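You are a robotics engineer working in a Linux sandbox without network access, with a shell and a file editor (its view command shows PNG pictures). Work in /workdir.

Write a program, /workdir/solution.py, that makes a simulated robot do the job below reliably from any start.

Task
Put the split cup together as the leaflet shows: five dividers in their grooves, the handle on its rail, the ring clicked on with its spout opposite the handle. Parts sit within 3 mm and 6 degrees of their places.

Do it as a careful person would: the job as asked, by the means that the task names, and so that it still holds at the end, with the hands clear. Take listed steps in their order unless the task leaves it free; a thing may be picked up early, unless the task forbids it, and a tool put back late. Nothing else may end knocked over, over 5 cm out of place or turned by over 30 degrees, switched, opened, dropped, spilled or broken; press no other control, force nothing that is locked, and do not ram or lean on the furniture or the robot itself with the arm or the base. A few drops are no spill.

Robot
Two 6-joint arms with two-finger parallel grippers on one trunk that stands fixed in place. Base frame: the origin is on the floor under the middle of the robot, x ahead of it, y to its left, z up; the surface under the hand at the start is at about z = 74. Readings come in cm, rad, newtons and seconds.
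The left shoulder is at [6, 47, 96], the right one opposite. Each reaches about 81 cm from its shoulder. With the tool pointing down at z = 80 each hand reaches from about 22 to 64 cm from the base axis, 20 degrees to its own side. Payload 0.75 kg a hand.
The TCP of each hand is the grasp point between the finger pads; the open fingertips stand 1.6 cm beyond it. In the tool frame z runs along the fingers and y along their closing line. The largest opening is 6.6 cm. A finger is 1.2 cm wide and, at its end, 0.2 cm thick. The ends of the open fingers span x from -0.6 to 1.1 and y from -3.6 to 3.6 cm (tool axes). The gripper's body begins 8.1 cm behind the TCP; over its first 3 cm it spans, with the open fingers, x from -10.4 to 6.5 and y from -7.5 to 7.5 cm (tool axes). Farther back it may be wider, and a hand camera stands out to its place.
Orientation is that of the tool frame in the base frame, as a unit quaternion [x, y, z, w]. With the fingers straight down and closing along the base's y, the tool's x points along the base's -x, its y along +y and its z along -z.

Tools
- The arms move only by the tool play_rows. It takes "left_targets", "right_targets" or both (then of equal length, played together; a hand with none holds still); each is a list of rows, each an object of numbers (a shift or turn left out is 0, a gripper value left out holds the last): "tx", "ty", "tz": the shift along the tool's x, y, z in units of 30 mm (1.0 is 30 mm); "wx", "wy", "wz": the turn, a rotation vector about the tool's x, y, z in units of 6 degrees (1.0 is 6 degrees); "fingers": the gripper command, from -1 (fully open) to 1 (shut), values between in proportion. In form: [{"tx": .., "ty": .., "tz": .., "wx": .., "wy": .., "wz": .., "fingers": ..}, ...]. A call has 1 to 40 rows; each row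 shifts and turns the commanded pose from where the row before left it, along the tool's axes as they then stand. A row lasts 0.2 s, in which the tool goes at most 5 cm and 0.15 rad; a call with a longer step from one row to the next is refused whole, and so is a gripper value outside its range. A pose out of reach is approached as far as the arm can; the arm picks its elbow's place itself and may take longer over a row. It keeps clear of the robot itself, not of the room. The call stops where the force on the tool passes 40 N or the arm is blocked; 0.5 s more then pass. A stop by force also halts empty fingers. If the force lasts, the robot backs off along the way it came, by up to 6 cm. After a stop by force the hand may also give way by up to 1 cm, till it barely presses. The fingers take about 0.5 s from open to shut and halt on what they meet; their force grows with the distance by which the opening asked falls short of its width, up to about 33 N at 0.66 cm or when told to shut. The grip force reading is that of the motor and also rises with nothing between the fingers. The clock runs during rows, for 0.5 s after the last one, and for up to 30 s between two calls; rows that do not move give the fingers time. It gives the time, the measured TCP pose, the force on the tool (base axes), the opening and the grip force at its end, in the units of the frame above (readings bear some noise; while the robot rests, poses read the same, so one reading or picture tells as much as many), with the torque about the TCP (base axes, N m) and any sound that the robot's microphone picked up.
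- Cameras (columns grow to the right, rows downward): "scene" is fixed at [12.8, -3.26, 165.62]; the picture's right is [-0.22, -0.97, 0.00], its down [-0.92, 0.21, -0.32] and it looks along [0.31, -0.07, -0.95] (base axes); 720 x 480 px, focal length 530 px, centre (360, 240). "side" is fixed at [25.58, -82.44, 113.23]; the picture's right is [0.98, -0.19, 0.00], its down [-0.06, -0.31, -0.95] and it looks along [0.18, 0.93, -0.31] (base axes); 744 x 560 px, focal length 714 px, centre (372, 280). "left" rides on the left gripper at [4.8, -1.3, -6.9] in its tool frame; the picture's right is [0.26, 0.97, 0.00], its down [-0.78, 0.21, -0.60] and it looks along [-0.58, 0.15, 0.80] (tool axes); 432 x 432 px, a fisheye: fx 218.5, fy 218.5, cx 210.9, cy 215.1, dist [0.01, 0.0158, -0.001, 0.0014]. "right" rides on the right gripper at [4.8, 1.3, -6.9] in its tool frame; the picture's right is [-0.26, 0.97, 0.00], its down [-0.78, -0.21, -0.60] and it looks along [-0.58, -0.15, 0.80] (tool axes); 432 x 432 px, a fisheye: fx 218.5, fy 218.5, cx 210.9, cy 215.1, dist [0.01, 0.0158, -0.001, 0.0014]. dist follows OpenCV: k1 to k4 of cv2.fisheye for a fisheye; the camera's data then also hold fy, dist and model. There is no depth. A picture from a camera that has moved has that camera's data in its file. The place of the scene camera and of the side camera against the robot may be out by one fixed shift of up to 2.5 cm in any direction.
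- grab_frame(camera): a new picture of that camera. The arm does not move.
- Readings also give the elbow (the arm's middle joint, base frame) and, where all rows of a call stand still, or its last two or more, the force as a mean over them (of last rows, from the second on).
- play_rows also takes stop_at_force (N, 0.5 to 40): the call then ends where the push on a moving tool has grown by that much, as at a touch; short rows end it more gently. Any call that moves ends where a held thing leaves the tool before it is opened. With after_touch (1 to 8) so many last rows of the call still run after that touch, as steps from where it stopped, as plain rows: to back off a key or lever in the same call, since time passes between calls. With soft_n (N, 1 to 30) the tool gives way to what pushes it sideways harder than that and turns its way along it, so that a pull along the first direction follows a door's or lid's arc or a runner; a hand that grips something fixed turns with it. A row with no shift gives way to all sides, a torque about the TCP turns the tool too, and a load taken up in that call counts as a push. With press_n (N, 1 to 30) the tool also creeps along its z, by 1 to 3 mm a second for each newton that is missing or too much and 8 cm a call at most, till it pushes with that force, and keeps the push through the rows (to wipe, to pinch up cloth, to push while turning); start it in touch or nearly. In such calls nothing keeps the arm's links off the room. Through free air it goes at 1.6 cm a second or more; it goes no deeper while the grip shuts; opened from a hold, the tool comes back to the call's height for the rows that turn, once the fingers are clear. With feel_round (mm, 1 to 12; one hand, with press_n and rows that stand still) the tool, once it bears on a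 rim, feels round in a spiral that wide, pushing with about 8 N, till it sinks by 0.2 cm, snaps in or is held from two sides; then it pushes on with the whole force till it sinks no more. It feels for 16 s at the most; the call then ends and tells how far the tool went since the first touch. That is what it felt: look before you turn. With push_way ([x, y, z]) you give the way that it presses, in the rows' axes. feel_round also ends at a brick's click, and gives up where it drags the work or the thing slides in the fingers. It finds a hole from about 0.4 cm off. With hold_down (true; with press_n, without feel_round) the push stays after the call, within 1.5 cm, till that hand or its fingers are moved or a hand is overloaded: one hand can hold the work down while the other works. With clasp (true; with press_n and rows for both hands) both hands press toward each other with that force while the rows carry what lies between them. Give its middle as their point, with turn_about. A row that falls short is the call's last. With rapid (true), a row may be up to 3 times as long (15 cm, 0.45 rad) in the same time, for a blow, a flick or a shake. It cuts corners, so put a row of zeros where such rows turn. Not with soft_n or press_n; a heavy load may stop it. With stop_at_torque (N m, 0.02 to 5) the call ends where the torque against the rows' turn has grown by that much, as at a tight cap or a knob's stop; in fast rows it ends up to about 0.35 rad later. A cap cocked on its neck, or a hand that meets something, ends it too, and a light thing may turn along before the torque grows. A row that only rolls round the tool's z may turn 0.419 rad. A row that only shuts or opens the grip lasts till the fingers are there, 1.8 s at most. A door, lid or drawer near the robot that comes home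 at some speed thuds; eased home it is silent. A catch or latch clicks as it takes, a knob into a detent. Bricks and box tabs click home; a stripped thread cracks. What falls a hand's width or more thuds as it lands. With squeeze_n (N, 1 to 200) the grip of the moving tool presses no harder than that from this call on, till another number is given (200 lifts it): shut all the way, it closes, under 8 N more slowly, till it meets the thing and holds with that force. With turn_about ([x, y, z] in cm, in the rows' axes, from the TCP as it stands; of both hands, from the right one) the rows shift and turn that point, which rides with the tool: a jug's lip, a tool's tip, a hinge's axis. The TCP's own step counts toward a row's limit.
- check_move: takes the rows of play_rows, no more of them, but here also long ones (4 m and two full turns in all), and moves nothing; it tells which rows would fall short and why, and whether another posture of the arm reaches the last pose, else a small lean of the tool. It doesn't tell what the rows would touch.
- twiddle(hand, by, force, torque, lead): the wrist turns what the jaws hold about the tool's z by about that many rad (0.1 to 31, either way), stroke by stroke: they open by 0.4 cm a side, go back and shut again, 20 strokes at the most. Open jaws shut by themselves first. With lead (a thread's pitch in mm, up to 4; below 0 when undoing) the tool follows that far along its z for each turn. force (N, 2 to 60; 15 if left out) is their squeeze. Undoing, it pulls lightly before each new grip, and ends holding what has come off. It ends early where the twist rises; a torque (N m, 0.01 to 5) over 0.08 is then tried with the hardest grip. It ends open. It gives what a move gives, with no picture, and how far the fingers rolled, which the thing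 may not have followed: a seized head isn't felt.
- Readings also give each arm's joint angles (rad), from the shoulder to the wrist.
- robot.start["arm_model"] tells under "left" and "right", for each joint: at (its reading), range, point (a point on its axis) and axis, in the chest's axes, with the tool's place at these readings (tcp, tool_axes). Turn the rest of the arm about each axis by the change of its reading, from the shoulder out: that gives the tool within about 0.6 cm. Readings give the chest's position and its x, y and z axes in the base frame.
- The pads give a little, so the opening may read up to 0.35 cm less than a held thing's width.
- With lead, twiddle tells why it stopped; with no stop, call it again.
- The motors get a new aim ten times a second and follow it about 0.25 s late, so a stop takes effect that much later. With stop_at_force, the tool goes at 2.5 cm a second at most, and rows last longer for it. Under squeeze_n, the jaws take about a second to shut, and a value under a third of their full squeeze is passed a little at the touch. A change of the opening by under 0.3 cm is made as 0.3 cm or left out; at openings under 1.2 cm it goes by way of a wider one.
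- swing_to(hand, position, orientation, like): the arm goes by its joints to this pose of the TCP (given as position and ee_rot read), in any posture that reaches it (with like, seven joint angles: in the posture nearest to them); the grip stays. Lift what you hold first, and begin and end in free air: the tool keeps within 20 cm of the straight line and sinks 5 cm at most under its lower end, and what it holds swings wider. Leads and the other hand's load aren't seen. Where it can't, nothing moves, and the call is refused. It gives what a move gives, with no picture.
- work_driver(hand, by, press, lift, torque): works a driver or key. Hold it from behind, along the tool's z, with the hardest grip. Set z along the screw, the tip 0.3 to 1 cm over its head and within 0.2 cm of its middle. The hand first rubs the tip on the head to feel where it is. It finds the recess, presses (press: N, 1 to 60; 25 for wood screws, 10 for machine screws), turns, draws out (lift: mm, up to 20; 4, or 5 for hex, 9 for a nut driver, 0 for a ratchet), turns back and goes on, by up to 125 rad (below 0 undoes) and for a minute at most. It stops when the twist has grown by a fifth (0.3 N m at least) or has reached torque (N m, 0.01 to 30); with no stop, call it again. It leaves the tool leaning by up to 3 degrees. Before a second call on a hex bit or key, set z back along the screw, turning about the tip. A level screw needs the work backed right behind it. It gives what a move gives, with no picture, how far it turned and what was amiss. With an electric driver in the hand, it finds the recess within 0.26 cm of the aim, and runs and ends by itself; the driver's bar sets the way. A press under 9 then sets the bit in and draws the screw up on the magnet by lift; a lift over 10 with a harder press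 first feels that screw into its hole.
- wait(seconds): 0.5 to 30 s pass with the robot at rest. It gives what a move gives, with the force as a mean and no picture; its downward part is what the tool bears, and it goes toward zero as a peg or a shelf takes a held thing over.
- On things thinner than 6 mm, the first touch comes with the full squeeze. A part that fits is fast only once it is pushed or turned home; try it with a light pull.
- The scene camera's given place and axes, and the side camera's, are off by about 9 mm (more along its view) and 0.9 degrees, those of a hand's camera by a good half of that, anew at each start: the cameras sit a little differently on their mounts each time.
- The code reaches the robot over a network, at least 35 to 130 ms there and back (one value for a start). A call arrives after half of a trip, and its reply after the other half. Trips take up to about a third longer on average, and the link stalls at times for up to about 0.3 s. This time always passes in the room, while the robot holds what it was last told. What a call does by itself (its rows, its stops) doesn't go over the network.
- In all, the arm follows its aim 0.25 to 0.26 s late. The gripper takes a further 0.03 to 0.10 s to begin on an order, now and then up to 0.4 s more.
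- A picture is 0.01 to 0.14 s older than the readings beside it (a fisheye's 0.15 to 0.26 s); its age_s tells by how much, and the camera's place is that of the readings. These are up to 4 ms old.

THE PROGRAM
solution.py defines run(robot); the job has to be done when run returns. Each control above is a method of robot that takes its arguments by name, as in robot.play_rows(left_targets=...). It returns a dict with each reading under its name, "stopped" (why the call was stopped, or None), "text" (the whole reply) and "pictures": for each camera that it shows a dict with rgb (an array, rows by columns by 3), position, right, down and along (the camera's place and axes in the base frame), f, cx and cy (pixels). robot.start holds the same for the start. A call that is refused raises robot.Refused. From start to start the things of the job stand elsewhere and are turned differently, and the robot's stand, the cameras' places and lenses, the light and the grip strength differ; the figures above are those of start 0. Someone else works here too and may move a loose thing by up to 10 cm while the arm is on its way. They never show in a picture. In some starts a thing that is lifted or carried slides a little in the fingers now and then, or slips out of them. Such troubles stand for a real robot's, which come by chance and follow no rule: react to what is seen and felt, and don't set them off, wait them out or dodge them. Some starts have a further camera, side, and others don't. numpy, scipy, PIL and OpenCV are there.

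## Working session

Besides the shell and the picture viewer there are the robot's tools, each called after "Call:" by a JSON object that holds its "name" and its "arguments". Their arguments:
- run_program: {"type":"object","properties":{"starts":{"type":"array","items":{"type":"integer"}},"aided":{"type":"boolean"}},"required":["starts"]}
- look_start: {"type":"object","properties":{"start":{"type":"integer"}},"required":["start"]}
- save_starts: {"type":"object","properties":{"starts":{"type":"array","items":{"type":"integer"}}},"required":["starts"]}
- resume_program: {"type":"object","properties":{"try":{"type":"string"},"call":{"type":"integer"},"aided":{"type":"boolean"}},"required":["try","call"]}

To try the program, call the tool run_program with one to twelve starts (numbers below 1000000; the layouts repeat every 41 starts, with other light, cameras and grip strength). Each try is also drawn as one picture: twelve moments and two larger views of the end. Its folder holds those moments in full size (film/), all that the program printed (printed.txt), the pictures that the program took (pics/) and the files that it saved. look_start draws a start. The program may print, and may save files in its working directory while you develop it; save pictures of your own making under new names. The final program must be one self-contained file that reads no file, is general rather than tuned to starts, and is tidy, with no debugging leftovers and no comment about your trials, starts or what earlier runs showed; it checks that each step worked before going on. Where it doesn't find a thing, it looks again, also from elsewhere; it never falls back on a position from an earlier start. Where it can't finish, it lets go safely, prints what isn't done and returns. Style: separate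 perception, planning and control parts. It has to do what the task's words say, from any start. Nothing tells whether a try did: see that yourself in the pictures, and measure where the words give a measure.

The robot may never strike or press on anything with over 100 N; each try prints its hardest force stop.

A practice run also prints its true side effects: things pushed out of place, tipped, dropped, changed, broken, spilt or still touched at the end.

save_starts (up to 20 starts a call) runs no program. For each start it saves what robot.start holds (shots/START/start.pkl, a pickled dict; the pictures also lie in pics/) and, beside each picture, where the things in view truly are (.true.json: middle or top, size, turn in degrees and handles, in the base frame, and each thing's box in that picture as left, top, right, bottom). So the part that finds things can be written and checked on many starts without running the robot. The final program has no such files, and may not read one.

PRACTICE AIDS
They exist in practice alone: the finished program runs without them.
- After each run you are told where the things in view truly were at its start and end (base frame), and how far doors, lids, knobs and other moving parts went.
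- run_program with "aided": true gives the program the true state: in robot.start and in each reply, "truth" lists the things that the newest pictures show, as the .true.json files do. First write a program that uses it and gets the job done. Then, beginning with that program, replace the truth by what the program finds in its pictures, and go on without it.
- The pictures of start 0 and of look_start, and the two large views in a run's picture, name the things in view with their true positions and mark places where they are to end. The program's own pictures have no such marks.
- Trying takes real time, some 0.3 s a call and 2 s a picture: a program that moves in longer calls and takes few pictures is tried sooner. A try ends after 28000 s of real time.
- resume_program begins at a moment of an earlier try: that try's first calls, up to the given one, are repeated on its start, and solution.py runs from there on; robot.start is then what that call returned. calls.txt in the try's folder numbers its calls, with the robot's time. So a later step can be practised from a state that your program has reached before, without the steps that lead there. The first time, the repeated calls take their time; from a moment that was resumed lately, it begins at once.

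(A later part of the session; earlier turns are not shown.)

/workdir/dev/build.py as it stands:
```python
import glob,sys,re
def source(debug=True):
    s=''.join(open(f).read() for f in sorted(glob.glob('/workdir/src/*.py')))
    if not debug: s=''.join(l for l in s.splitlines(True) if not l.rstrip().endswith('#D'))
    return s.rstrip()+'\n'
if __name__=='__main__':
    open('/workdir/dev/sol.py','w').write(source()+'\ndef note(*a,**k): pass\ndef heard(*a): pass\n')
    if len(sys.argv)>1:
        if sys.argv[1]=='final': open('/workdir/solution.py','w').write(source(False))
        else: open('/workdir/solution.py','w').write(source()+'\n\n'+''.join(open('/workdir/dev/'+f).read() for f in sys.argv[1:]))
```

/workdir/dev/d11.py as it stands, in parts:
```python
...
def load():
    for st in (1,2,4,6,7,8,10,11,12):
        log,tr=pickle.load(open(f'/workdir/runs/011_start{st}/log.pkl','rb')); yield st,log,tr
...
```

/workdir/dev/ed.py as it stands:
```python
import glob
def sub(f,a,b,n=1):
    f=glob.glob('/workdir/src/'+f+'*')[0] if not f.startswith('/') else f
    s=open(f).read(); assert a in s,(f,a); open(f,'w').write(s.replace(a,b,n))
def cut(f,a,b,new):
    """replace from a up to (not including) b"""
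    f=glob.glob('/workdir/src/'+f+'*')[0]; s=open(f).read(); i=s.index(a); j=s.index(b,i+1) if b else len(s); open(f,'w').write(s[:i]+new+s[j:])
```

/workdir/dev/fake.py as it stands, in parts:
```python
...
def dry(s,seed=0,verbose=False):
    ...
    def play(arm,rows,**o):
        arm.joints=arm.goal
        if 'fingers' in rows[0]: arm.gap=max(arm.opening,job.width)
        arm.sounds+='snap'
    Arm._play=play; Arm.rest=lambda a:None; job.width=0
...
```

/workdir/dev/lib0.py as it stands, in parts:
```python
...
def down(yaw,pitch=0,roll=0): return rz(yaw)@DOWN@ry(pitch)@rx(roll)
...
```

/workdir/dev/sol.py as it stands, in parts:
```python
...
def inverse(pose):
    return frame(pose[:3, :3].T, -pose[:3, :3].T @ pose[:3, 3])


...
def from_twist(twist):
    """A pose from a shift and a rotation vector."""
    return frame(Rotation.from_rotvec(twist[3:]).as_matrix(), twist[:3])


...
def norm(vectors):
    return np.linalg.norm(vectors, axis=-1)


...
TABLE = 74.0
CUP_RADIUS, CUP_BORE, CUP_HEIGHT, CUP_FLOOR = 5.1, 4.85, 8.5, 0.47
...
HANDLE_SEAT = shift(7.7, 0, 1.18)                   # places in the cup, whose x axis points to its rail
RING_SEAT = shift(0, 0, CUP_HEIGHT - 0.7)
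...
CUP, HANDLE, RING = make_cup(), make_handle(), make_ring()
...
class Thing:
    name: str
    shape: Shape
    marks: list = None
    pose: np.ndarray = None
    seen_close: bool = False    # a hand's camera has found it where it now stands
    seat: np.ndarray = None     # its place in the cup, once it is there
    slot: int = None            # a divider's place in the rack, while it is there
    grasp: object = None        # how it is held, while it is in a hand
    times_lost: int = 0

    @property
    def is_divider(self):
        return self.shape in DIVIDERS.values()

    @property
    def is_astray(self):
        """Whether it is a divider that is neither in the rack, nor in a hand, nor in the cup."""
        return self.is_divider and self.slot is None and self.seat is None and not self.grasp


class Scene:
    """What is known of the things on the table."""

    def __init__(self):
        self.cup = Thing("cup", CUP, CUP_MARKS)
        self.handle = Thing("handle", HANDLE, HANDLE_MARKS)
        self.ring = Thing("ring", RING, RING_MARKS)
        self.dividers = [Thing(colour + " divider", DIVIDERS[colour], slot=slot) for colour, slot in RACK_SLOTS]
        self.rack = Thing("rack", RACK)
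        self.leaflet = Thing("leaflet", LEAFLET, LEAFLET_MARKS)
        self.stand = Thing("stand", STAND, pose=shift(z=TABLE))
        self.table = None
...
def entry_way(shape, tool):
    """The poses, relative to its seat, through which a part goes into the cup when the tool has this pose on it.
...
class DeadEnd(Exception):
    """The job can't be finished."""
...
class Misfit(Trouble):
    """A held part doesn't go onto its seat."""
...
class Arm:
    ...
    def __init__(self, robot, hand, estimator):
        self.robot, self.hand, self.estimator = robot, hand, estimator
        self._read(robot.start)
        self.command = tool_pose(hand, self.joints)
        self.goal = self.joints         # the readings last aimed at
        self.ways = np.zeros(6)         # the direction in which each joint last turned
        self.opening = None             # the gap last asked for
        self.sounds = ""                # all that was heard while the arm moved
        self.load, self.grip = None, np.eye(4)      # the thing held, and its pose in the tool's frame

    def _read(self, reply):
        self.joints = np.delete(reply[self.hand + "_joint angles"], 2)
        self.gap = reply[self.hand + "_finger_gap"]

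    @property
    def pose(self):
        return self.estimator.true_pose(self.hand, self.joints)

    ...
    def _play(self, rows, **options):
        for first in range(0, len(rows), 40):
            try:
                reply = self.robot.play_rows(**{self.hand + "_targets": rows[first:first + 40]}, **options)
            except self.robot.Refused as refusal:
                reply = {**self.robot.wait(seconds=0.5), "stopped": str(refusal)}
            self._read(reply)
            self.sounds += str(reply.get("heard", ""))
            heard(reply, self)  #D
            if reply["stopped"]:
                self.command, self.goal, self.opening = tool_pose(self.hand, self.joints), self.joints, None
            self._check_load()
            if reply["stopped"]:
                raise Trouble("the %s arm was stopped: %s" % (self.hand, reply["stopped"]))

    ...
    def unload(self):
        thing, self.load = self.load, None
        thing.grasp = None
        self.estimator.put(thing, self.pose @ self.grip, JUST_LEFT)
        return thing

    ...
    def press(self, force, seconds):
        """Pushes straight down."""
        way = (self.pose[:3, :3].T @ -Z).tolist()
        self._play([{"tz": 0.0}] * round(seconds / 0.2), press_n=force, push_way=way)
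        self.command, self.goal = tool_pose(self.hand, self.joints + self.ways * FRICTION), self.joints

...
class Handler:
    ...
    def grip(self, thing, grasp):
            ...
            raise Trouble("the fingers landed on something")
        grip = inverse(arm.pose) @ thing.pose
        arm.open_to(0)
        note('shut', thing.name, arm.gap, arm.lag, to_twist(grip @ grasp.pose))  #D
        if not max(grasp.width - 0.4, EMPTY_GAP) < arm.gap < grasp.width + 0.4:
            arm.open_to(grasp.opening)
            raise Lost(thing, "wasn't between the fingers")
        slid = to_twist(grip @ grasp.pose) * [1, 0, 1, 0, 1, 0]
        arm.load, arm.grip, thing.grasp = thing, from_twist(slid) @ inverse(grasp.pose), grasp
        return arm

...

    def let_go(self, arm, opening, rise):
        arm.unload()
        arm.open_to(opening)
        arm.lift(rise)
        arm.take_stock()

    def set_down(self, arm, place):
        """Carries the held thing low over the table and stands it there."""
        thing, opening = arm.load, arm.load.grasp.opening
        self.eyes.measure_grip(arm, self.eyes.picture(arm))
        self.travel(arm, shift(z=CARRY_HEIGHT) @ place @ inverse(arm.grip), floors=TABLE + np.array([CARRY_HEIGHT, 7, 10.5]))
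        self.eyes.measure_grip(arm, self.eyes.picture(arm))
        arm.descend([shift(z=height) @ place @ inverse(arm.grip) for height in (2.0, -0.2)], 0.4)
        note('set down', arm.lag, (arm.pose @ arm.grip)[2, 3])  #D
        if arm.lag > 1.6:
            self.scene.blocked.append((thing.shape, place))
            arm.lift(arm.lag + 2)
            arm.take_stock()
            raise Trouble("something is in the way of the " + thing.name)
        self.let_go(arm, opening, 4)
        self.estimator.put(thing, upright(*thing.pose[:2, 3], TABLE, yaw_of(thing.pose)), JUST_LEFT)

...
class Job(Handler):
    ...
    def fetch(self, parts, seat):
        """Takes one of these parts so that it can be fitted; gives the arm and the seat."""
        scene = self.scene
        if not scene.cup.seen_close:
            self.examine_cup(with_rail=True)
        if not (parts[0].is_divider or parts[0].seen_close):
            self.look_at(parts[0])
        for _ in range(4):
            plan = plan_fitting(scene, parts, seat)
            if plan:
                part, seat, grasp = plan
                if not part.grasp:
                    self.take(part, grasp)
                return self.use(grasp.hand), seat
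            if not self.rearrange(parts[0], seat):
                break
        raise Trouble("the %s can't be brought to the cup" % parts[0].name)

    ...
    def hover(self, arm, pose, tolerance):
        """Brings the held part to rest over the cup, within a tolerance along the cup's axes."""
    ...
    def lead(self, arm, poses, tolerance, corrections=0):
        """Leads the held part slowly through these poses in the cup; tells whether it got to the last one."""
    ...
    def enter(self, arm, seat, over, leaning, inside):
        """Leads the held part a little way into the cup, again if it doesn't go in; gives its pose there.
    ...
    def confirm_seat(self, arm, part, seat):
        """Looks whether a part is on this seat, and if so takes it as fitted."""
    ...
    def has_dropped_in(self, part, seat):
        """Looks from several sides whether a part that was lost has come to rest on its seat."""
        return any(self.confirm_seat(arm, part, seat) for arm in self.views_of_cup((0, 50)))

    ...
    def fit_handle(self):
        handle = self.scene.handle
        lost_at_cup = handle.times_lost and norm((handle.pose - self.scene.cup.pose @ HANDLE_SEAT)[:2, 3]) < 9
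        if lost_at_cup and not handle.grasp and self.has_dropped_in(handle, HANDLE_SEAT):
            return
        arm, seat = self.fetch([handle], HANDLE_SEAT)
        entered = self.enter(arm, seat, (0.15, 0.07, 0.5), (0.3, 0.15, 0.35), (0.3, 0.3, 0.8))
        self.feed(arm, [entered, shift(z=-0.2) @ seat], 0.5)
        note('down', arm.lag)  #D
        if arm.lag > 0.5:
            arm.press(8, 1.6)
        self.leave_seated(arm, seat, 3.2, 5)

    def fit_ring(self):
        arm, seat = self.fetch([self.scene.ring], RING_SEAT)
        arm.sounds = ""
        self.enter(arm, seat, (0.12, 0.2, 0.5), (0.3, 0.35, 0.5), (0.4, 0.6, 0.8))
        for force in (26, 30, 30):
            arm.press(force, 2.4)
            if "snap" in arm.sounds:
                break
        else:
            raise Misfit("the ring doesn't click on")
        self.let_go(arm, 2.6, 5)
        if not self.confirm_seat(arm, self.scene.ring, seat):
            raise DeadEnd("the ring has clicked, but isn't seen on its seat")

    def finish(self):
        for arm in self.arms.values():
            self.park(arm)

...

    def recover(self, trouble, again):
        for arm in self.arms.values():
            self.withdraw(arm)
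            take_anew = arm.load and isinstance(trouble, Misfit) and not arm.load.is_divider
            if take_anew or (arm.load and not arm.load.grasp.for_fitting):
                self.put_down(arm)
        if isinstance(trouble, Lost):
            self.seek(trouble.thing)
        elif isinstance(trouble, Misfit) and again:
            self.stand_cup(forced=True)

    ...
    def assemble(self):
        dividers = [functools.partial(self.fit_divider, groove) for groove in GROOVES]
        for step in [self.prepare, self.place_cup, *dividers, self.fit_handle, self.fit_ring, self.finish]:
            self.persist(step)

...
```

```bash
cd /workdir/dev; cat > e.py <<'E'
from ed import *
sub('50','''        """Pushes straight down."""
        way = (self.pose[:3, :3].T @ -Z).tolist()
        self._play([{"tz": 0.0}] * round(seconds / 0.2), press_n=force, push_way=way)
''','''        """Pushes straight down, and then eases off."""
        way = (self.pose[:3, :3].T @ -Z).tolist()
        for push, duration in ((force, seconds), (2, 3.0)):
            self._play([{"tz": 0.0}] * round(duration / 0.2), press_n=push, push_way=way)
''')
sub('50','''        self.sounds = ""                # all that was heard while the arm moved
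''','''        self.has_clicked = False        # whether it has clicked the ring on
''')
sub('50','''            self.sounds += str(reply.get("heard", ""))
''','')
sub('50','''        self.robot, self.hand, self.estimator = robot, hand, estimator
        self._read(robot.start)
''','''        self.robot, self.hand, self.estimator = robot, hand, estimator
        self.load, self.grip = None, np.eye(4)      # the thing held, and its pose in the tool's frame
        self.has_clicked = False                    # whether it has clicked the ring on
        self._read(robot.start)
''')
sub('50','''        self.has_clicked = False        # whether it has clicked the ring on
        self.load, self.grip = None, np.eye(4)      # the thing held, and its pose in the tool's frame
''','')
sub('50','''        self.gap = reply[self.hand + "_finger_gap"]
''','''        self.gap = reply[self.hand + "_finger_gap"]
        if self.load and self.load.shape is RING and "snap" in str(reply.get("heard")):
            self.has_clicked = (self.pose @ self.grip)[2, 3] > TABLE + CUP_HEIGHT / 2
''')
sub('35','''    times_lost: int = 0
''','''    at_cup: bool = False        # it was last held over or in the cup
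    times_lost: int = 0
''')
sub('60','''        arm.load, arm.grip, thing.grasp = thing, from_twist(slid) @ inverse(grasp.pose), grasp
''','''        arm.load, arm.grip = thing, from_twist(slid) @ inverse(grasp.pose)
        thing.grasp, thing.at_cup = grasp, False
''')
sub('60','''    def let_go(self, arm, opening, rise):
        arm.unload()
''','''    def let_go(self, arm, opening, rise):
        if arm.load:
            arm.unload()
''')
sub('60','''        thing, opening = arm.load, arm.load.grasp.opening
''','''        thing, opening = arm.load, arm.load.grasp.opening
        thing.at_cup = False
''')
sub('60','''        for _ in range(4):
            way = [seat @ pose for pose in entry_way(arm.load.shape, inverse(arm.grip))]
            self.hover(arm, way[0], over)
            if self.lead(arm, way[1:3], leaning, corrections=2) and self.lead(arm, way[3:], inside):
                return way[-1]
''','''        arm.load.at_cup = True
        for _ in range(4):
            way = [seat @ pose for pose in entry_way(arm.load.shape, inverse(arm.grip))]
            self.hover(arm, way[0], over)
            if self.lead(arm, way[1:3], leaning, corrections=2) and self.lead(arm, way[3:], inside) or arm.has_clicked:
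                return way[-1]
''')
sub('60','''        lost_at_cup = handle.times_lost and norm((handle.pose - self.scene.cup.pose @ HANDLE_SEAT)[:2, 3]) < 9
        if lost_at_cup and not handle.grasp and self.has_dropped_in(handle, HANDLE_SEAT):
''','''        if handle.at_cup and not handle.grasp and self.has_dropped_in(handle, HANDLE_SEAT):
''')
cut('60','    def fit_ring(self):','    def finish(self):','''    @property
    def clicked_arm(self):
        return next((arm for arm in self.arms.values() if arm.has_clicked), None)

    def fit_ring(self):
        if self.clicked_arm:
            return
        arm, seat = self.fetch([self.scene.ring], RING_SEAT)
        self.enter(arm, seat, (0.12, 0.2, 0.5), (0.3, 0.35, 0.5), (0.4, 0.6, 0.8))
        for force in (26, 30, 30):
            arm.press(force, 2.4)
            if arm.has_clicked:
                return
        raise Misfit("the ring doesn't click on")

    def leave_ring(self):
        self.let_go(self.clicked_arm, 2.6, 3)
        if not self.confirm_seat(self.clicked_arm, self.scene.ring, RING_SEAT):
            raise DeadEnd("the ring has clicked, but isn't seen on its seat")

''')
sub('60','''    def recover(self, trouble, again):
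''','''    def recover(self, trouble, again):
        if self.clicked_arm:        # lifting the ring would now lift the whole cup
            return
''')
sub('60','''self.fit_handle, self.fit_ring, self.finish]''','''self.fit_handle, self.fit_ring, self.leave_ring, self.finish]''')
E
python3 e.py; sed -i "s/arm.sounds+='snap'/arm.has_clicked|='press_n' in o and arm.load is sc.ring/" fake.py; python3 build.py h_log.py; python3 fake.py '[0,1]' '[0]' a; cat h_fault.py
```

```text
0 0 True bR0.5 yR0.5 yR0.9 rR0.5 rR0.6 hR0.6 rR0.7 [35.0, -11.0] -19 9s
1 0 True cR*0.5 bL0.3 yL0.3 rL0.4 hR0.6 rR0.4 [34.0, -2.0] -58 9s
bad 0
import pickle,traceback,os,time
LOG=open('log.txt','w'); STATE=dict(n=0,calls=0,t=0,truth={}); REC=[]; MOVES=[]; CASES=[]
def _fmt(a):
    if isinstance(a,Fit): return f'[sup {a.support:.2f} n {a.count}]'
    if isinstance(a,np.ndarray) and a.shape==(4,4): return '(%.2f %.2f %.2f yaw %.1f lean %.1f)'%(*a[:3,3],yaw_of(a)/DEG,lean_of(a)/DEG)
    if isinstance(a,np.ndarray) and a.shape==(6,): return '<%.2f %.2f %.2f | %.1f %.1f %.1f>'%(*a[:3],*a[3:]/DEG)
    if isinstance(a,np.ndarray): return str(a.round(2).tolist())
    if isinstance(a,(float,np.floating)): return f'{a:.2f}'
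    if isinstance(a,(tuple,list)): return ' '.join(map(_fmt,a))
    return str(a)
def note(*a,picture=None,thing=None,eyes=None):
    tag=''
    if picture is not None:
        f=[x for x in a if isinstance(x,Fit)][0]; STATE['n']+=1; tag=f" #{STATE['n']}"; k=2
        cues=cup_cues(picture,f.pose,2.,eyes.scene.empty_grooves,eyes.scene.fitted) if thing is eyes.scene.cup else outline_cues(picture,thing.shape,f.pose,2.)
        im=cv2.resize(np.clip(picture.rgb,0,255).astype(np.uint8),None,fx=k,fy=k,interpolation=cv2.INTER_CUBIC)
        for c in cues:
            hit=((c.scores>.2)&(abs(c.offsets)<1.2)).any(1)
            for (x,y),h in zip(c.lines.pixels,hit): cv2.circle(im,(int(((x+.5)*k-.5)*8),int(((y+.5)*k-.5)*8)),7,(0,255,0) if h else (255,0,255),-1,cv2.LINE_AA,3)
        names={id(CUP):'CUP',id(HANDLE):'HANDLE',id(RING):'RING',id(RACK):'RACK',id(LEAFLET):'LEAFLET',**{id(v):k for k,v in DIVIDERS.items()}}
        key=lambda s:names.get(id(s)) or round(2*abs(s.corners[0,1]),1)
        CASES.append(dict(n=STATE['n'],kind=a[0],rec=max(i for i,r in enumerate(REC) if r[0]=='grab_frame'),gains=dict(eyes.gains),pose=picture.pose,blockers=[(key(s),p) for s,p in picture.blockers],shape=key(thing.shape),fit=f.pose,support=f.support,empty=eyes.scene.empty_grooves,fitted=[(key(s),p) for s,p in eyes.scene.fitted]))
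        cv2.imwrite(f"v{STATE['n']:03d}.jpg",im[...,::-1],[1,88])
    LOG.write(f"c{STATE['calls']} "+_fmt(a)+tag+'\n'); LOG.flush()
def heard(r,arm):
    MOVES.append((STATE['calls'],arm.hand,arm.goal,arm.ways,joints_for(arm.hand,arm.command),arm.joints,arm.gap,arm.load and arm.load.name))
    keys=[k for k in r if 'sound' in k or 'hear' in k or 'micro' in k]
    if keys or r['stopped']: note('REPLY',r['stopped'],{k:r[k] for k in keys},arm.gap)
    elif any(w in r['text'] for w in ('click','thud','sound')): note('TEXT',r['text'][-300:])
class Recorder:
    def __init__(s,robot): s.robot=robot; s.start=robot.start; s.Refused=robot.Refused
    def __getattr__(s,name):
        def call(**kw):
            STATE['calls']+=1; r=getattr(s.robot,name)(**kw); STATE['t']=r.get('t',STATE['t'])
            REC.append((name,dict({k:v for k,v in r.items() if k!='pictures' or name=='grab_frame'},kw=kw)))
            if name=='grab_frame' and r.get('truth'):
                for t in r['truth']:
                    key=t['name']; v=(*t['centre'],t['yaw'],t['tilt'],*t['foot_top_z']); old=STATE['truth'].setdefault(key,[])
                    if v not in old and 'leaflet' not in key:
                        if old and 'divider' not in key or old and STATE['calls']>9: note('   TRUTH',key,str(v))
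                        old.append(v)
            return r
        return call
_run=run
def run(robot):
    t=time.process_time()
    try: _run(Recorder(robot))
    except Exception: print(traceback.format_exc()[-900:])
    print('calls',STATE['calls'],'t',STATE['t'],'cpu',round(time.process_time()-t))
    pickle.dump(({k:v for k,v in robot.start.items()},REC,CASES),open('rec.pkl','wb')); pickle.dump(MOVES,open('moves.pkl','wb'))

FAULTS={(34.7, -5.3, 97.6): 'false_neg', (33.2, -11.9, 97.8): 'div_lift', (43.6, -33.5, 101.7): 'cup_late', (28.4, -4.8, 105.1): 'rack_late', (33.5, -11.1, 97.8): 'handle_moved', (28.4, -4.5, 106.4): 'cup_at_ring', (36.1, -21.1, 105.6): 'cup_at_handle', (34.8, -4.8, 97.7): 'rack_mid'}
def _slip(arm):
    note('INJECT slip',arm.load.name)
    arm.robot.play_rows(**{arm.hand+'_targets':[{'fingers':1-2*min(6.6,arm.gap+0.9)/6.6}]*5}); arm.robot.play_rows(**{arm.hand+'_targets':[{'fingers':1.0}]*3})
    arm.rest()
_run2=run
def run(robot):
    fault=min(FAULTS.items(),key=lambda kv:norm(np.array(kv[0])-robot.start['right_position']))[1]; print('fault',fault); done=[]
    def after(cls,name,when,act):
        old=getattr(cls,name)
        def new(self,*a,**k):
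            r=old(self,*a,**k)
            if not done and when(self,*a): done.append(1); act(self,*a)
            return r
        setattr(cls,name,new)
    held=lambda self:[a for a in self.arms.values() if a.load][0]
    if fault=='div_carry': after(Job,'take',lambda s,t,g:t.name.startswith('yel'),lambda s,t,g:(held(s).glide([shift(0,-7,2)@held(s).aim],2),_slip(held(s))))
    if fault=='div_enter': after(Job,'enter',lambda s,a,*r:a.load.name.startswith('yel'),lambda s,a,*r:_slip(a))
    if fault=='handle_enter': after(Job,'enter',lambda s,a,*r:a.load.name=='handle',lambda s,a,*r:_slip(a))
    if fault=='ring_carry': after(Job,'take',lambda s,t,g:t.name=='ring',lambda s,t,g:(held(s).lift(6),_slip(held(s))))
    if fault=='handle_carry': after(Job,'take',lambda s,t,g:t.name=='handle',lambda s,t,g:(held(s).lift(4),_slip(held(s))))
    if fault=='cup_carry': after(Job,'take',lambda s,t,g:t.name=='cup',lambda s,t,g:_slip(held(s)))
    if fault=='div_lift': after(Arm,'glide',lambda a,p,*r:a.load and a.load.name.startswith('yel'),lambda a,*r:_slip(a))
    def bump(job,thing,dx,dy,a):
        note('INJECT belief',thing.name); p=shift(dx,dy)@thing.pose@turn(Z,a*DEG)
        if thing is job.scene.rack:
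            for d in job.scene.dividers:
                if d.slot is not None: d.pose=p@inverse(thing.pose)@d.pose
        thing.pose=p
    if fault=='cup_late': after(Job,'take',lambda s,t,g:t.is_divider and not s.scene.racked,lambda s,t,g:bump(s,s.scene.cup,7,-6,20))
    if fault=='rack_late': after(Job,'fit_divider',lambda s,g:len(s.scene.racked)==1,lambda s,g:bump(s,s.scene.rack,-3,9,20))
    if fault=='rack_mid': after(Job,'fit_divider',lambda s,g:len(s.scene.racked)==3,lambda s,g:bump(s,s.scene.rack,8,5,-20))
    if fault=='handle_moved': after(Job,'fit_divider',lambda s,g:not s.scene.racked,lambda s,g:bump(s,s.scene.handle,-5,-8,25))
    if fault=='cup_at_ring': after(Job,'take',lambda s,t,g:t.name=='ring' and g.for_fitting,lambda s,t,g:bump(s,s.scene.cup,6,-7,-20))
    if fault=='cup_at_handle': after(Job,'take',lambda s,t,g:t.name=='handle' and g.for_fitting,lambda s,t,g:bump(s,s.scene.cup,5,8,20))
    if fault.startswith('blind'):
        old=Eyes.spot
        def spot(self,picture,thing):
            p=picture.pose[:3,3]
            return False if p[2]>150 or (fault=='blind_fixed' and p[1]<-70) else old(self,picture,thing)
        Eyes.spot=spot
    if fault=='false_neg':
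        old2=Eyes.is_seated; cnt={}
        def is_seated(self,arm,picture,part):
            cnt[part]=cnt.get(part,0)+1
            return old2(self,arm,picture,part) and (cnt[part]>3 or part.name=='ring')
        Eyes.is_seated=is_seated
    _run2(robot)
```

```bash
cd /workdir/dev; cat > e.py <<'E'
from ed import *
sub('50','''            self.has_clicked = (self.pose @ self.grip)[2, 3] > TABLE + CUP_HEIGHT / 2
''','''            self.has_clicked = True
''')
E
python3 e.py; python3 build.py h_log.py; python3 -c "print([l+41*k for l,k in zip([30,1,2,4,6,7,10,14,15,16,18,20],[333,501,1502,2503,3504,4505,5506,6507,7508,8509,9510,10511])])"
```

```text
[13683, 20542, 61584, 102627, 143670, 184712, 225756, 266801, 307843, 348885, 389928, 430971]
```

Call:
{"name": "run_program", "arguments": {"starts": [13683,20542,61584,102627,143670,184712,225756,266801,307843,348885,389928,430971], "aided": true}}

```text
start 13683: the program ran to its end; ended at 662 s after 378 calls; force stops 0; side effects: none; picture: runs/030_start13683/film.png
truly, at the start (base frame, cm): split cup middle [53.6, -12.9, 78.2], turned 84.0 degrees; blue divider middle [49.4, 9.5, 78.5], turned -118.0 degrees; yellow divider middle [57.0, 5.5, 78.5], turned -118.0 degrees; yellow divider middle [42.2, 13.4, 78.5], turned -118.0 degrees; red divider middle [45.7, 11.5, 78.5], turned -118.0 degrees; red divider middle [53.1, 7.6, 78.5], turned -118.0 degrees; cup handle middle [37.3, -8.1, 76.9], turned -21.0 degrees; spout ring middle [47.7, -33.1, 75.3], turned 80.0 degrees; divider rack middle [49.5, 9.5, 75.1], turned -118.0 degrees; split cup leaflet middle [79.7, -12.1, 87.3], turned -84.0 degrees; red painting middle [37.6, 45.0, 74.8], turned -96.0 degrees
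truly, at the end (base frame, cm): split cup middle [34.2, 2.6, 78.2], turned -46.0 degrees; blue divider middle [33.8, 3.1, 78.4], turned -46.0 degrees; yellow divider middle [32.6, 1.8, 78.4], turned -46.0 degrees; yellow divider middle [35.0, 4.2, 78.4], turned -46.0 degrees; red divider middle [36.2, 5.2, 78.4], turned -46.0 degrees; red divider middle [31.4, 0.8, 78.4], turned -46.0 degrees; cup handle middle [39.1, -2.5, 78.1], turned -46.0 degrees; spout ring middle [33.1, 3.7, 83.1], turned -45.0 degrees; red painting middle [37.6, 45.0, 74.8], turned -96.0 degrees; purple painting middle [50.6, 45.0, 74.8], turned -82.0 degrees; blue painting middle [37.6, 90.0, 74.8], turned -86.0 degrees
The split cup is put together.
calls 378 t 661.6 cpu 71

start 20542: the program ran to its end; ended at 588 s after 334 calls; force stops 0; side effects: none; picture: runs/030_start20542/film.png
truly, at the start (base frame, cm): split cup middle [45.5, -14.7, 78.2], turned 155.0 degrees; blue divider middle [46.2, 15.6, 78.5], turned -81.0 degrees; yellow divider middle [54.7, 16.9, 78.5], turned -81.0 degrees; yellow divider middle [38.1, 14.3, 78.5], turned -81.0 degrees; red divider middle [42.1, 14.9, 78.5], turned -81.0 degrees; red divider middle [50.4, 16.2, 78.5], turned -81.0 degrees; cup handle middle [29.8, -32.3, 76.9], turned 26.0 degrees; spout ring middle [55.4, -32.6, 75.3], turned 0.0 degrees; divider rack middle [46.3, 15.6, 75.1], turned -81.0 degrees
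truly, at the end (base frame, cm): split cup middle [34.5, -3.8, 78.2], turned -67.0 degrees; blue divider middle [34.2, -3.1, 78.4], turned -67.0 degrees; yellow divider middle [32.6, -3.8, 78.4], turned -67.0 degrees; yellow divider middle [35.8, -2.5, 78.4], turned -67.0 degrees; red divider middle [37.3, -2.0, 78.4], turned -67.0 degrees; red divider middle [31.2, -4.4, 78.4], turned -67.0 degrees; cup handle middle [37.3, -10.3, 78.1], turned -67.0 degrees; spout ring middle [33.9, -2.3, 83.1], turned -67.0 degrees; red painting middle [37.6, 50.0, 74.8], turned -96.0 degrees; purple painting middle [50.6, 50.0, 74.8], turned -82.0 degrees
trouble: the cup slipped out of the fingers
The split cup is put together.
calls 334 t 588.2 cpu 68

start 61584: the program ran to its end; ended at 647 s after 345 calls; force stops 0; side effects: none; picture: runs/030_start61584/film.png
truly, at the start (base frame, cm): split cup middle [50.2, 5.1, 78.2], turned 23.0 degrees; blue divider middle [52.4, 20.3, 78.5], turned -92.0 degrees; yellow divider middle [61.0, 20.0, 78.5], turned -92.0 degrees; yellow divider middle [44.2, 20.7, 78.5], turned -92.0 degrees; red divider middle [48.2, 20.5, 78.5], turned -92.0 degrees; red divider middle [56.6, 20.2, 78.5], turned -92.0 degrees; cup handle middle [38.1, -1.6, 76.9], turned 159.0 degrees; spout ring middle [44.6, -15.7, 75.3], turned -67.0 degrees; divider rack middle [52.5, 20.3, 75.1], turned -92.0 degrees
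truly, at the end (base frame, cm): split cup middle [31.8, -11.6, 78.2], turned -74.0 degrees; blue divider middle [31.7, -11.0, 78.4], turned -74.0 degrees; yellow divider middle [33.3, -10.5, 78.4], turned -74.0 degrees; yellow divider middle [30.1, -11.4, 78.4], turned -74.0 degrees; red divider middle [28.5, -12.0, 78.4], turned -74.0 degrees; red divider middle [34.8, -10.1, 78.4], turned -74.0 degrees; cup handle middle [33.7, -18.4, 78.1], turned -74.0 degrees; spout ring middle [31.4, -10.1, 83.1], turned -75.0 degrees; red painting middle [37.6, 60.0, 74.8], turned -96.0 degrees; purple painting middle [50.6, 60.0, 74.8], turned -82.0 degrees; hub disc middle [55.6, -68.5, 74.7], turned -90.0 degrees; spindle knob middle [62.6, -62.5, 74.9], turned -90.0 degrees
The split cup is put together.
calls 345 t 646.8 cpu 73

start 102627: the program ran to its end; ended at 560 s after 316 calls; force stops 0; side effects: none; picture: runs/030_start102627/film.png
truly, at the start (base frame, cm): split cup middle [39.2, 2.1, 78.2], turned -121.0 degrees; blue divider middle [29.3, 23.4, 78.5], turned -123.0 degrees; yellow divider middle [36.5, 18.7, 78.5], turned -123.0 degrees; yellow divider middle [22.4, 27.9, 78.5], turned -123.0 degrees; red divider middle [25.7, 25.8, 78.5], turned -123.0 degrees; red divider middle [32.8, 21.1, 78.5], turned -123.0 degrees; cup handle middle [26.7, -9.8, 76.9], turned -109.0 degrees; spout ring middle [30.7, -26.6, 75.3], turned 149.0 degrees; divider rack middle [29.3, 23.4, 75.1], turned -123.0 degrees; split cup leaflet middle [62.8, 0.9, 87.3], turned -97.0 degrees; purple painting middle [40.6, 60.0, 74.8], turned -82.0 degrees; orange squeeze bottle middle [78.1, 37.0, 81.9], turned -90.0 degrees; teal squeeze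 bottle middle [76.6, 44.5, 81.9], turned -90.0 degrees; red painting middle [27.6, 60.0, 74.8], turned -96.0 degrees
truly, at the end (base frame, cm): split cup middle [32.7, 1.1, 78.2], turned -58.0 degrees; blue divider middle [32.4, 1.5, 78.4], turned -58.0 degrees; yellow divider middle [33.8, 2.5, 78.4], turned -58.0 degrees; yellow divider middle [31.0, 0.7, 78.4], turned -58.0 degrees; red divider middle [29.6, -0.2, 78.4], turned -58.0 degrees; red divider middle [35.2, 3.3, 78.4], turned -58.0 degrees; cup handle middle [36.5, -4.9, 78.1], turned -58.0 degrees; spout ring middle [31.9, 2.4, 83.1], turned -57.0 degrees; red painting middle [27.6, 60.0, 74.8], turned -96.0 degrees; purple painting middle [40.6, 60.0, 74.8], turned -82.0 degrees; hub disc middle [45.6, -68.5, 74.7], turned -90.0 degrees; spindle knob middle [52.6, -62.5, 74.9], turned -90.0 degrees
The split cup is put together.
calls 316 t 560.0 cpu 55

start 143670: the program ran to its end; ended at 529 s after 305 calls; force stops 0; side effects: none; picture: runs/030_start143670/film.png
truly, at the start (base frame, cm): split cup middle [46.7, -10.8, 78.2], turned 69.0 degrees; blue divider middle [38.7, 12.6, 78.5], turned -72.0 degrees; yellow divider middle [46.9, 15.3, 78.5], turned -72.0 degrees; yellow divider middle [30.9, 10.1, 78.5], turned -72.0 degrees; red divider middle [34.7, 11.3, 78.5], turned -72.0 degrees; red divider middle [42.7, 13.9, 78.5], turned -72.0 degrees; cup handle middle [29.7, -15.2, 76.9], turned 46.0 degrees; spout ring middle [40.2, -33.3, 75.3], turned 145.0 degrees; divider rack middle [38.8, 12.6, 75.1], turned -72.0 degrees; split cup leaflet middle [71.0, -20.9, 87.3], turned -83.0 degrees; purple painting middle [45.6, 50.0, 74.8], turned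 -82.0 degrees; red painting middle [32.6, 50.0, 74.8], turned -96.0 degrees
truly, at the end (base frame, cm): split cup middle [36.4, -4.0, 78.2], turned 151.0 degrees; blue divider middle [36.9, -4.2, 78.4], turned -29.0 degrees; yellow divider middle [36.1, -5.8, 78.4], turned -29.0 degrees; yellow divider middle [37.8, -2.8, 78.4], turned -29.0 degrees; red divider middle [38.5, -1.4, 78.4], turned -29.0 degrees; red divider middle [35.4, -7.2, 78.4], turned -29.0 degrees; cup handle middle [30.2, -0.6, 78.1], turned 151.0 degrees; spout ring middle [37.8, -4.7, 83.1], turned 152.0 degrees; red painting middle [32.6, 50.0, 74.8], turned -96.0 degrees; purple painting middle [45.6, 50.0, 74.8], turned -82.0 degrees; hub disc middle [50.6, -78.5, 74.7], turned -90.0 degrees; spindle knob middle [57.6, -72.5, 74.9], turned -90.0 degrees
The split cup is put together.
calls 305 t 529.3 cpu 57

start 184712: the program ran to its end; ended at 508 s after 300 calls; force stops 0; side effects: none; picture: runs/030_start184712/film.png
truly, at the start (base frame, cm): split cup middle [47.7, -5.2, 78.2], turned 154.0 degrees; blue divider middle [43.8, 18.6, 78.5], turned -106.0 degrees; yellow divider middle [52.1, 16.2, 78.5], turned -106.0 degrees; yellow divider middle [36.0, 20.9, 78.5], turned -106.0 degrees; red divider middle [39.8, 19.8, 78.5], turned -106.0 degrees; red divider middle [47.9, 17.4, 78.5], turned -106.0 degrees; cup handle middle [28.7, -18.6, 76.9], turned -177.0 degrees; spout ring middle [41.1, -22.9, 75.3], turned -161.0 degrees; divider rack middle [43.9, 18.6, 75.1], turned -106.0 degrees
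truly, at the end (base frame, cm): split cup middle [33.9, -5.0, 78.2], turned 116.0 degrees; blue divider middle [34.2, -5.6, 78.4], turned -64.0 degrees; yellow divider middle [32.6, -6.3, 78.4], turned -64.0 degrees; yellow divider middle [35.7, -4.9, 78.4], turned -64.0 degrees; red divider middle [37.2, -4.2, 78.4], turned -64.0 degrees; red divider middle [31.2, -7.1, 78.4], turned -64.0 degrees; cup handle middle [30.8, 1.3, 78.1], turned 116.0 degrees; spout ring middle [34.6, -6.5, 83.1], turned 116.0 degrees; red painting middle [32.6, 55.0, 74.8], turned -96.0 degrees; purple painting middle [45.6, 55.0, 74.8], turned -82.0 degrees; hub disc middle [50.6, -73.5, 74.7], turned -90.0 degrees; spindle knob middle [57.6, -67.5, 74.9], turned -90.0 degrees
The split cup is put together.
calls 300 t 507.9 cpu 54

start 225756: the program ran to its end; ended at 549 s after 312 calls; force stops 0; side effects: none; picture: runs/030_start225756/film.png
truly, at the start (base frame, cm): split cup middle [30.9, -9.9, 78.2], turned -133.0 degrees; blue divider middle [37.8, 11.0, 78.5], turned -109.0 degrees; yellow divider middle [46.0, 8.2, 78.5], turned -109.0 degrees; yellow divider middle [30.1, 13.7, 78.5], turned -109.0 degrees; red divider middle [33.9, 12.4, 78.5], turned -109.0 degrees; red divider middle [41.8, 9.7, 78.5], turned -109.0 degrees; cup handle middle [26.7, -26.8, 76.9], turned -44.0 degrees; spout ring middle [39.1, -26.9, 75.3], turned 73.0 degrees; divider rack middle [37.9, 11.0, 75.1], turned -109.0 degrees; split cup leaflet middle [64.0, -14.1, 87.3], turned -86.0 degrees; red painting middle [32.6, 45.0, 74.8], turned -96.0 degrees
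truly, at the end (base frame, cm): split cup middle [29.9, -6.3, 78.2], turned 101.0 degrees; blue divider middle [30.1, -7.0, 78.4], turned -79.0 degrees; yellow divider middle [28.4, -7.4, 78.4], turned -79.0 degrees; yellow divider middle [31.7, -6.7, 78.4], turned -79.0 degrees; red divider middle [33.3, -6.5, 78.4], turned -79.0 degrees; red divider middle [26.8, -7.7, 78.4], turned -79.0 degrees; cup handle middle [28.6, 0.6, 78.1], turned 101.0 degrees; spout ring middle [30.2, -7.9, 83.1], turned 101.0 degrees; red painting middle [32.6, 45.0, 74.8], turned -96.0 degrees; purple painting middle [45.6, 45.0, 74.8], turned -82.0 degrees
trouble: the cup has to be taken another way
The split cup is put together.
calls 312 t 548.9 cpu 60

start 266801: the program ran to its end; ended at 690 s after 395 calls; force stops 0; side effects: none; picture: runs/030_start266801/film.png
truly, at the start (base frame, cm): split cup middle [42.6, -2.7, 78.2], turned 141.0 degrees; blue divider middle [40.2, 16.1, 78.5], turned -72.0 degrees; yellow divider middle [48.4, 18.7, 78.5], turned -72.0 degrees; yellow divider middle [32.4, 13.6, 78.5], turned -72.0 degrees; red divider middle [36.2, 14.8, 78.5], turned -72.0 degrees; red divider middle [44.2, 17.4, 78.5], turned -72.0 degrees; cup handle middle [24.8, 9.7, 76.9], turned -38.0 degrees; spout ring middle [43.9, -30.2, 75.3], turned 175.0 degrees; divider rack middle [40.3, 16.2, 75.1], turned -72.0 degrees; red painting middle [32.6, 50.0, 74.8], turned -96.0 degrees; purple painting middle [45.6, 50.0, 74.8], turned -82.0 degrees; split cup leaflet middle [66.0, 0.6, 87.3], turned -89.0 degrees
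truly, at the end (base frame, cm): split cup middle [34.6, 1.2, 78.2], turned 47.0 degrees; blue divider middle [34.1, 0.7, 78.4], turned -133.0 degrees; yellow divider middle [32.8, 1.9, 78.4], turned -133.0 degrees; yellow divider middle [35.3, -0.5, 78.4], turned -133.0 degrees; red divider middle [36.5, -1.6, 78.4], turned -133.0 degrees; red divider middle [31.6, 2.9, 78.4], turned -133.0 degrees; cup handle middle [39.4, 6.4, 78.1], turned 47.0 degrees; spout ring middle [33.5, 0.0, 83.1], turned 47.0 degrees; red painting middle [32.6, 50.0, 74.8], turned -96.0 degrees; purple painting middle [45.6, 50.0, 74.8], turned -82.0 degrees; hub disc middle [50.6, -78.5, 74.7], turned -90.0 degrees; spindle knob middle [57.6, -72.5, 74.9], turned -90.0 degrees
The split cup is put together.
calls 395 t 689.8 cpu 102

start 307843: the program ran to its end; ended at 255 s after 126 calls; force stops 0; side effects: none; picture: runs/030_start307843/film.png
truly, at the start (base frame, cm): split cup middle [45.7, -7.6, 78.2], turned -117.0 degrees; blue divider middle [29.3, 15.3, 78.5], turned -113.0 degrees; yellow divider middle [37.2, 11.9, 78.5], turned -113.0 degrees; yellow divider middle [21.7, 18.5, 78.5], turned -113.0 degrees; red divider middle [25.4, 17.0, 78.5], turned -113.0 degrees; red divider middle [33.1, 13.7, 78.5], turned -113.0 degrees; cup handle middle [27.1, -32.5, 76.9], turned 143.0 degrees; spout ring middle [26.1, -15.6, 75.3], turned 94.0 degrees; divider rack middle [29.4, 15.3, 75.1], turned -113.0 degrees; split cup leaflet middle [71.4, -8.9, 87.3], turned -89.0 degrees
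truly, at the end (base frame, cm): split cup middle [34.9, -3.6, 78.2], turned -48.0 degrees; blue divider middle [34.5, -3.2, 78.4], turned -48.0 degrees; yellow divider middle [35.7, -2.1, 78.4], turned -48.0 degrees; yellow divider middle [21.6, 18.6, 78.5], turned -113.0 degrees; red divider middle [25.2, 17.0, 78.5], turned -113.0 degrees; red divider middle [32.9, 13.7, 78.5], turned -113.0 degrees; cup handle middle [27.1, -32.5, 76.9], turned 143.0 degrees; spout ring middle [26.1, -15.6, 75.3], turned 94.0 degrees; red painting middle [27.6, 50.0, 74.8], turned -96.0 degrees; purple painting middle [40.6, 50.0, 74.8], turned -82.0 degrees; hub disc middle [45.6, -78.5, 74.7], turned -90.0 degrees; spindle knob middle [52.6, -72.5, 74.9], turned -90.0 degrees
trouble: the yellow divider can't be brought to the cup
trouble: the yellow divider can't be brought to the cup
trouble: the yellow divider can't be brought to the cup
trouble: the yellow divider can't be brought to the cup
trouble: the yellow divider can't be brought to the cup
trouble: the yellow divider can't be brought to the cup
Stopped because the yellow divider can't be brought to the cup.  Not fitted: yellow divider, red divider, red divider, handle, ring.
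calls 126 t 254.7 cpu 60

start 348885: the program ran to its end; ended at 527 s after 315 calls; force stops 0; side effects: none; picture: runs/030_start348885/film.png
truly, at the start (base frame, cm): split cup middle [36.0, 6.5, 78.2], turned 118.0 degrees; blue divider middle [35.7, 26.8, 78.5], turned -70.0 degrees; yellow divider middle [43.8, 29.7, 78.5], turned -70.0 degrees; yellow divider middle [28.0, 24.1, 78.5], turned -70.0 degrees; red divider middle [31.7, 25.4, 78.5], turned -70.0 degrees; red divider middle [39.7, 28.2, 78.5], turned -70.0 degrees; cup handle middle [35.6, -7.8, 76.9], turned -49.0 degrees; spout ring middle [30.0, -23.9, 75.3], turned 87.0 degrees; divider rack middle [35.8, 26.9, 75.1], turned -70.0 degrees; split cup leaflet middle [68.0, 8.9, 87.3], turned -81.0 degrees; purple painting middle [40.6, 60.0, 74.8], turned -82.0 degrees; red painting middle [27.6, 60.0, 74.8], turned -96.0 degrees
truly, at the end (base frame, cm): split cup middle [46.4, -24.9, 78.2], turned 60.0 degrees; blue divider middle [46.0, -25.5, 78.4], turned -120.0 degrees; yellow divider middle [44.6, -24.7, 78.4], turned -120.0 degrees; yellow divider middle [47.5, -26.4, 78.4], turned -120.0 degrees; red divider middle [48.9, -27.3, 78.4], turned -120.0 degrees; red divider middle [43.2, -23.8, 78.4], turned -120.0 degrees; cup handle middle [49.9, -18.8, 78.1], turned 60.0 degrees; spout ring middle [45.6, -26.3, 83.1], turned 60.0 degrees; red painting middle [27.6, 60.0, 74.8], turned -96.0 degrees; purple painting middle [40.6, 60.0, 74.8], turned -82.0 degrees; hub disc middle [45.6, -68.5, 74.7], turned -90.0 degrees; spindle knob middle [52.6, -62.5, 74.9], turned -90.0 degrees; divider rack middle [35.3, 26.8, 75.1], turned -70.0 degrees
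The split cup is put together.
calls 315 t 527.2 cpu 67

start 389928: the program ran to its end; ended at 496 s after 283 calls; force stops 0; side effects: none; picture: runs/030_start389928/film.png
truly, at the start (base frame, cm): split cup middle [41.3, -15.9, 78.2], turned 84.0 degrees; blue divider middle [34.5, 11.0, 78.5], turned -101.0 degrees; yellow divider middle [43.0, 9.4, 78.5], turned -101.0 degrees; yellow divider middle [26.5, 12.6, 78.5], turned -101.0 degrees; red divider middle [30.4, 11.8, 78.5], turned -101.0 degrees; red divider middle [38.7, 10.2, 78.5], turned -101.0 degrees; cup handle middle [39.5, -3.2, 76.9], turned -77.0 degrees; spout ring middle [32.9, -34.2, 75.3], turned 137.0 degrees; divider rack middle [34.6, 11.0, 75.1], turned -101.0 degrees; red painting middle [27.6, 45.0, 74.8], turned -96.0 degrees; purple painting middle [40.6, 45.0, 74.8], turned -82.0 degrees; split cup leaflet middle [67.1, -7.7, 87.3], turned -92.0 degrees
truly, at the end (base frame, cm): split cup middle [41.8, -14.2, 78.2], turned 83.0 degrees; blue divider middle [41.7, -14.9, 78.4], turned -97.0 degrees; yellow divider middle [43.4, -15.1, 78.4], turned -97.0 degrees; yellow divider middle [40.0, -14.7, 78.4], turned -97.0 degrees; red divider middle [38.4, -14.5, 78.4], turned -97.0 degrees; red divider middle [45.0, -15.3, 78.4], turned -97.0 degrees; cup handle middle [42.6, -7.2, 78.1], turned 83.0 degrees; spout ring middle [41.6, -15.8, 83.1], turned 83.0 degrees; red painting middle [27.6, 45.0, 74.8], turned -96.0 degrees; purple painting middle [40.6, 45.0, 74.8], turned -82.0 degrees; hub disc middle [45.6, -83.5, 74.7], turned -90.0 degrees; blue painting middle [27.6, 90.0, 74.8], turned -86.0 degrees
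The split cup is put together.
calls 283 t 496.5 cpu 52

start 430971: the program ran to its end; ended at 574 s after 275 calls; force stops 0; side effects: none; picture: runs/030_start430971/film.png
truly, at the start (base frame, cm): split cup middle [45.6, -17.2, 78.2], turned -41.0 degrees; blue divider middle [31.5, 15.1, 78.5], turned -104.0 degrees; yellow divider middle [39.9, 13.0, 78.5], turned -104.0 degrees; yellow divider middle [23.6, 17.1, 78.5], turned -104.0 degrees; red divider middle [27.5, 16.1, 78.5], turned -104.0 degrees; red divider middle [35.6, 14.1, 78.5], turned -104.0 degrees; cup handle middle [28.2, -7.1, 76.9], turned 110.0 degrees; spout ring middle [33.6, -38.3, 75.3], turned 14.0 degrees; divider rack middle [31.6, 15.1, 75.1], turned -104.0 degrees; split cup leaflet middle [67.0, -17.6, 87.3], turned -95.0 degrees
truly, at the end (base frame, cm): split cup middle [47.3, -19.2, 78.2], turned -46.0 degrees; blue divider middle [46.8, -18.6, 78.4], turned 135.0 degrees; yellow divider middle [48.0, -9.0, 74.1], turned -175.0 degrees; yellow divider middle [23.6, 17.1, 78.5], turned -104.0 degrees; red divider middle [27.5, 16.1, 78.5], turned -104.0 degrees; red divider middle [35.6, 14.1, 78.5], turned -104.0 degrees; cup handle middle [28.2, -7.1, 76.9], turned 110.0 degrees; spout ring middle [33.6, -38.3, 75.3], turned 14.0 degrees; red painting middle [27.6, 50.0, 74.8], turned -96.0 degrees; purple painting middle [40.6, 50.0, 74.8], turned -82.0 degrees; hub disc middle [45.6, -78.5, 74.7], turned -90.0 degrees; spindle knob middle [52.6, -72.5, 74.9], turned -90.0 degrees
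trouble: the cup isn't where it was
trouble: the cup isn't where it was
trouble: the cup's grooves can't be made out
trouble: the cup isn't where it was
trouble: the cup isn't where it was
trouble: the cup isn't where it was
Stopped because the cup isn't where it was.  Not fitted: yellow divider, yellow divider, red divider, red divider, handle, ring.
calls 275 t 574.4 cpu 144
```

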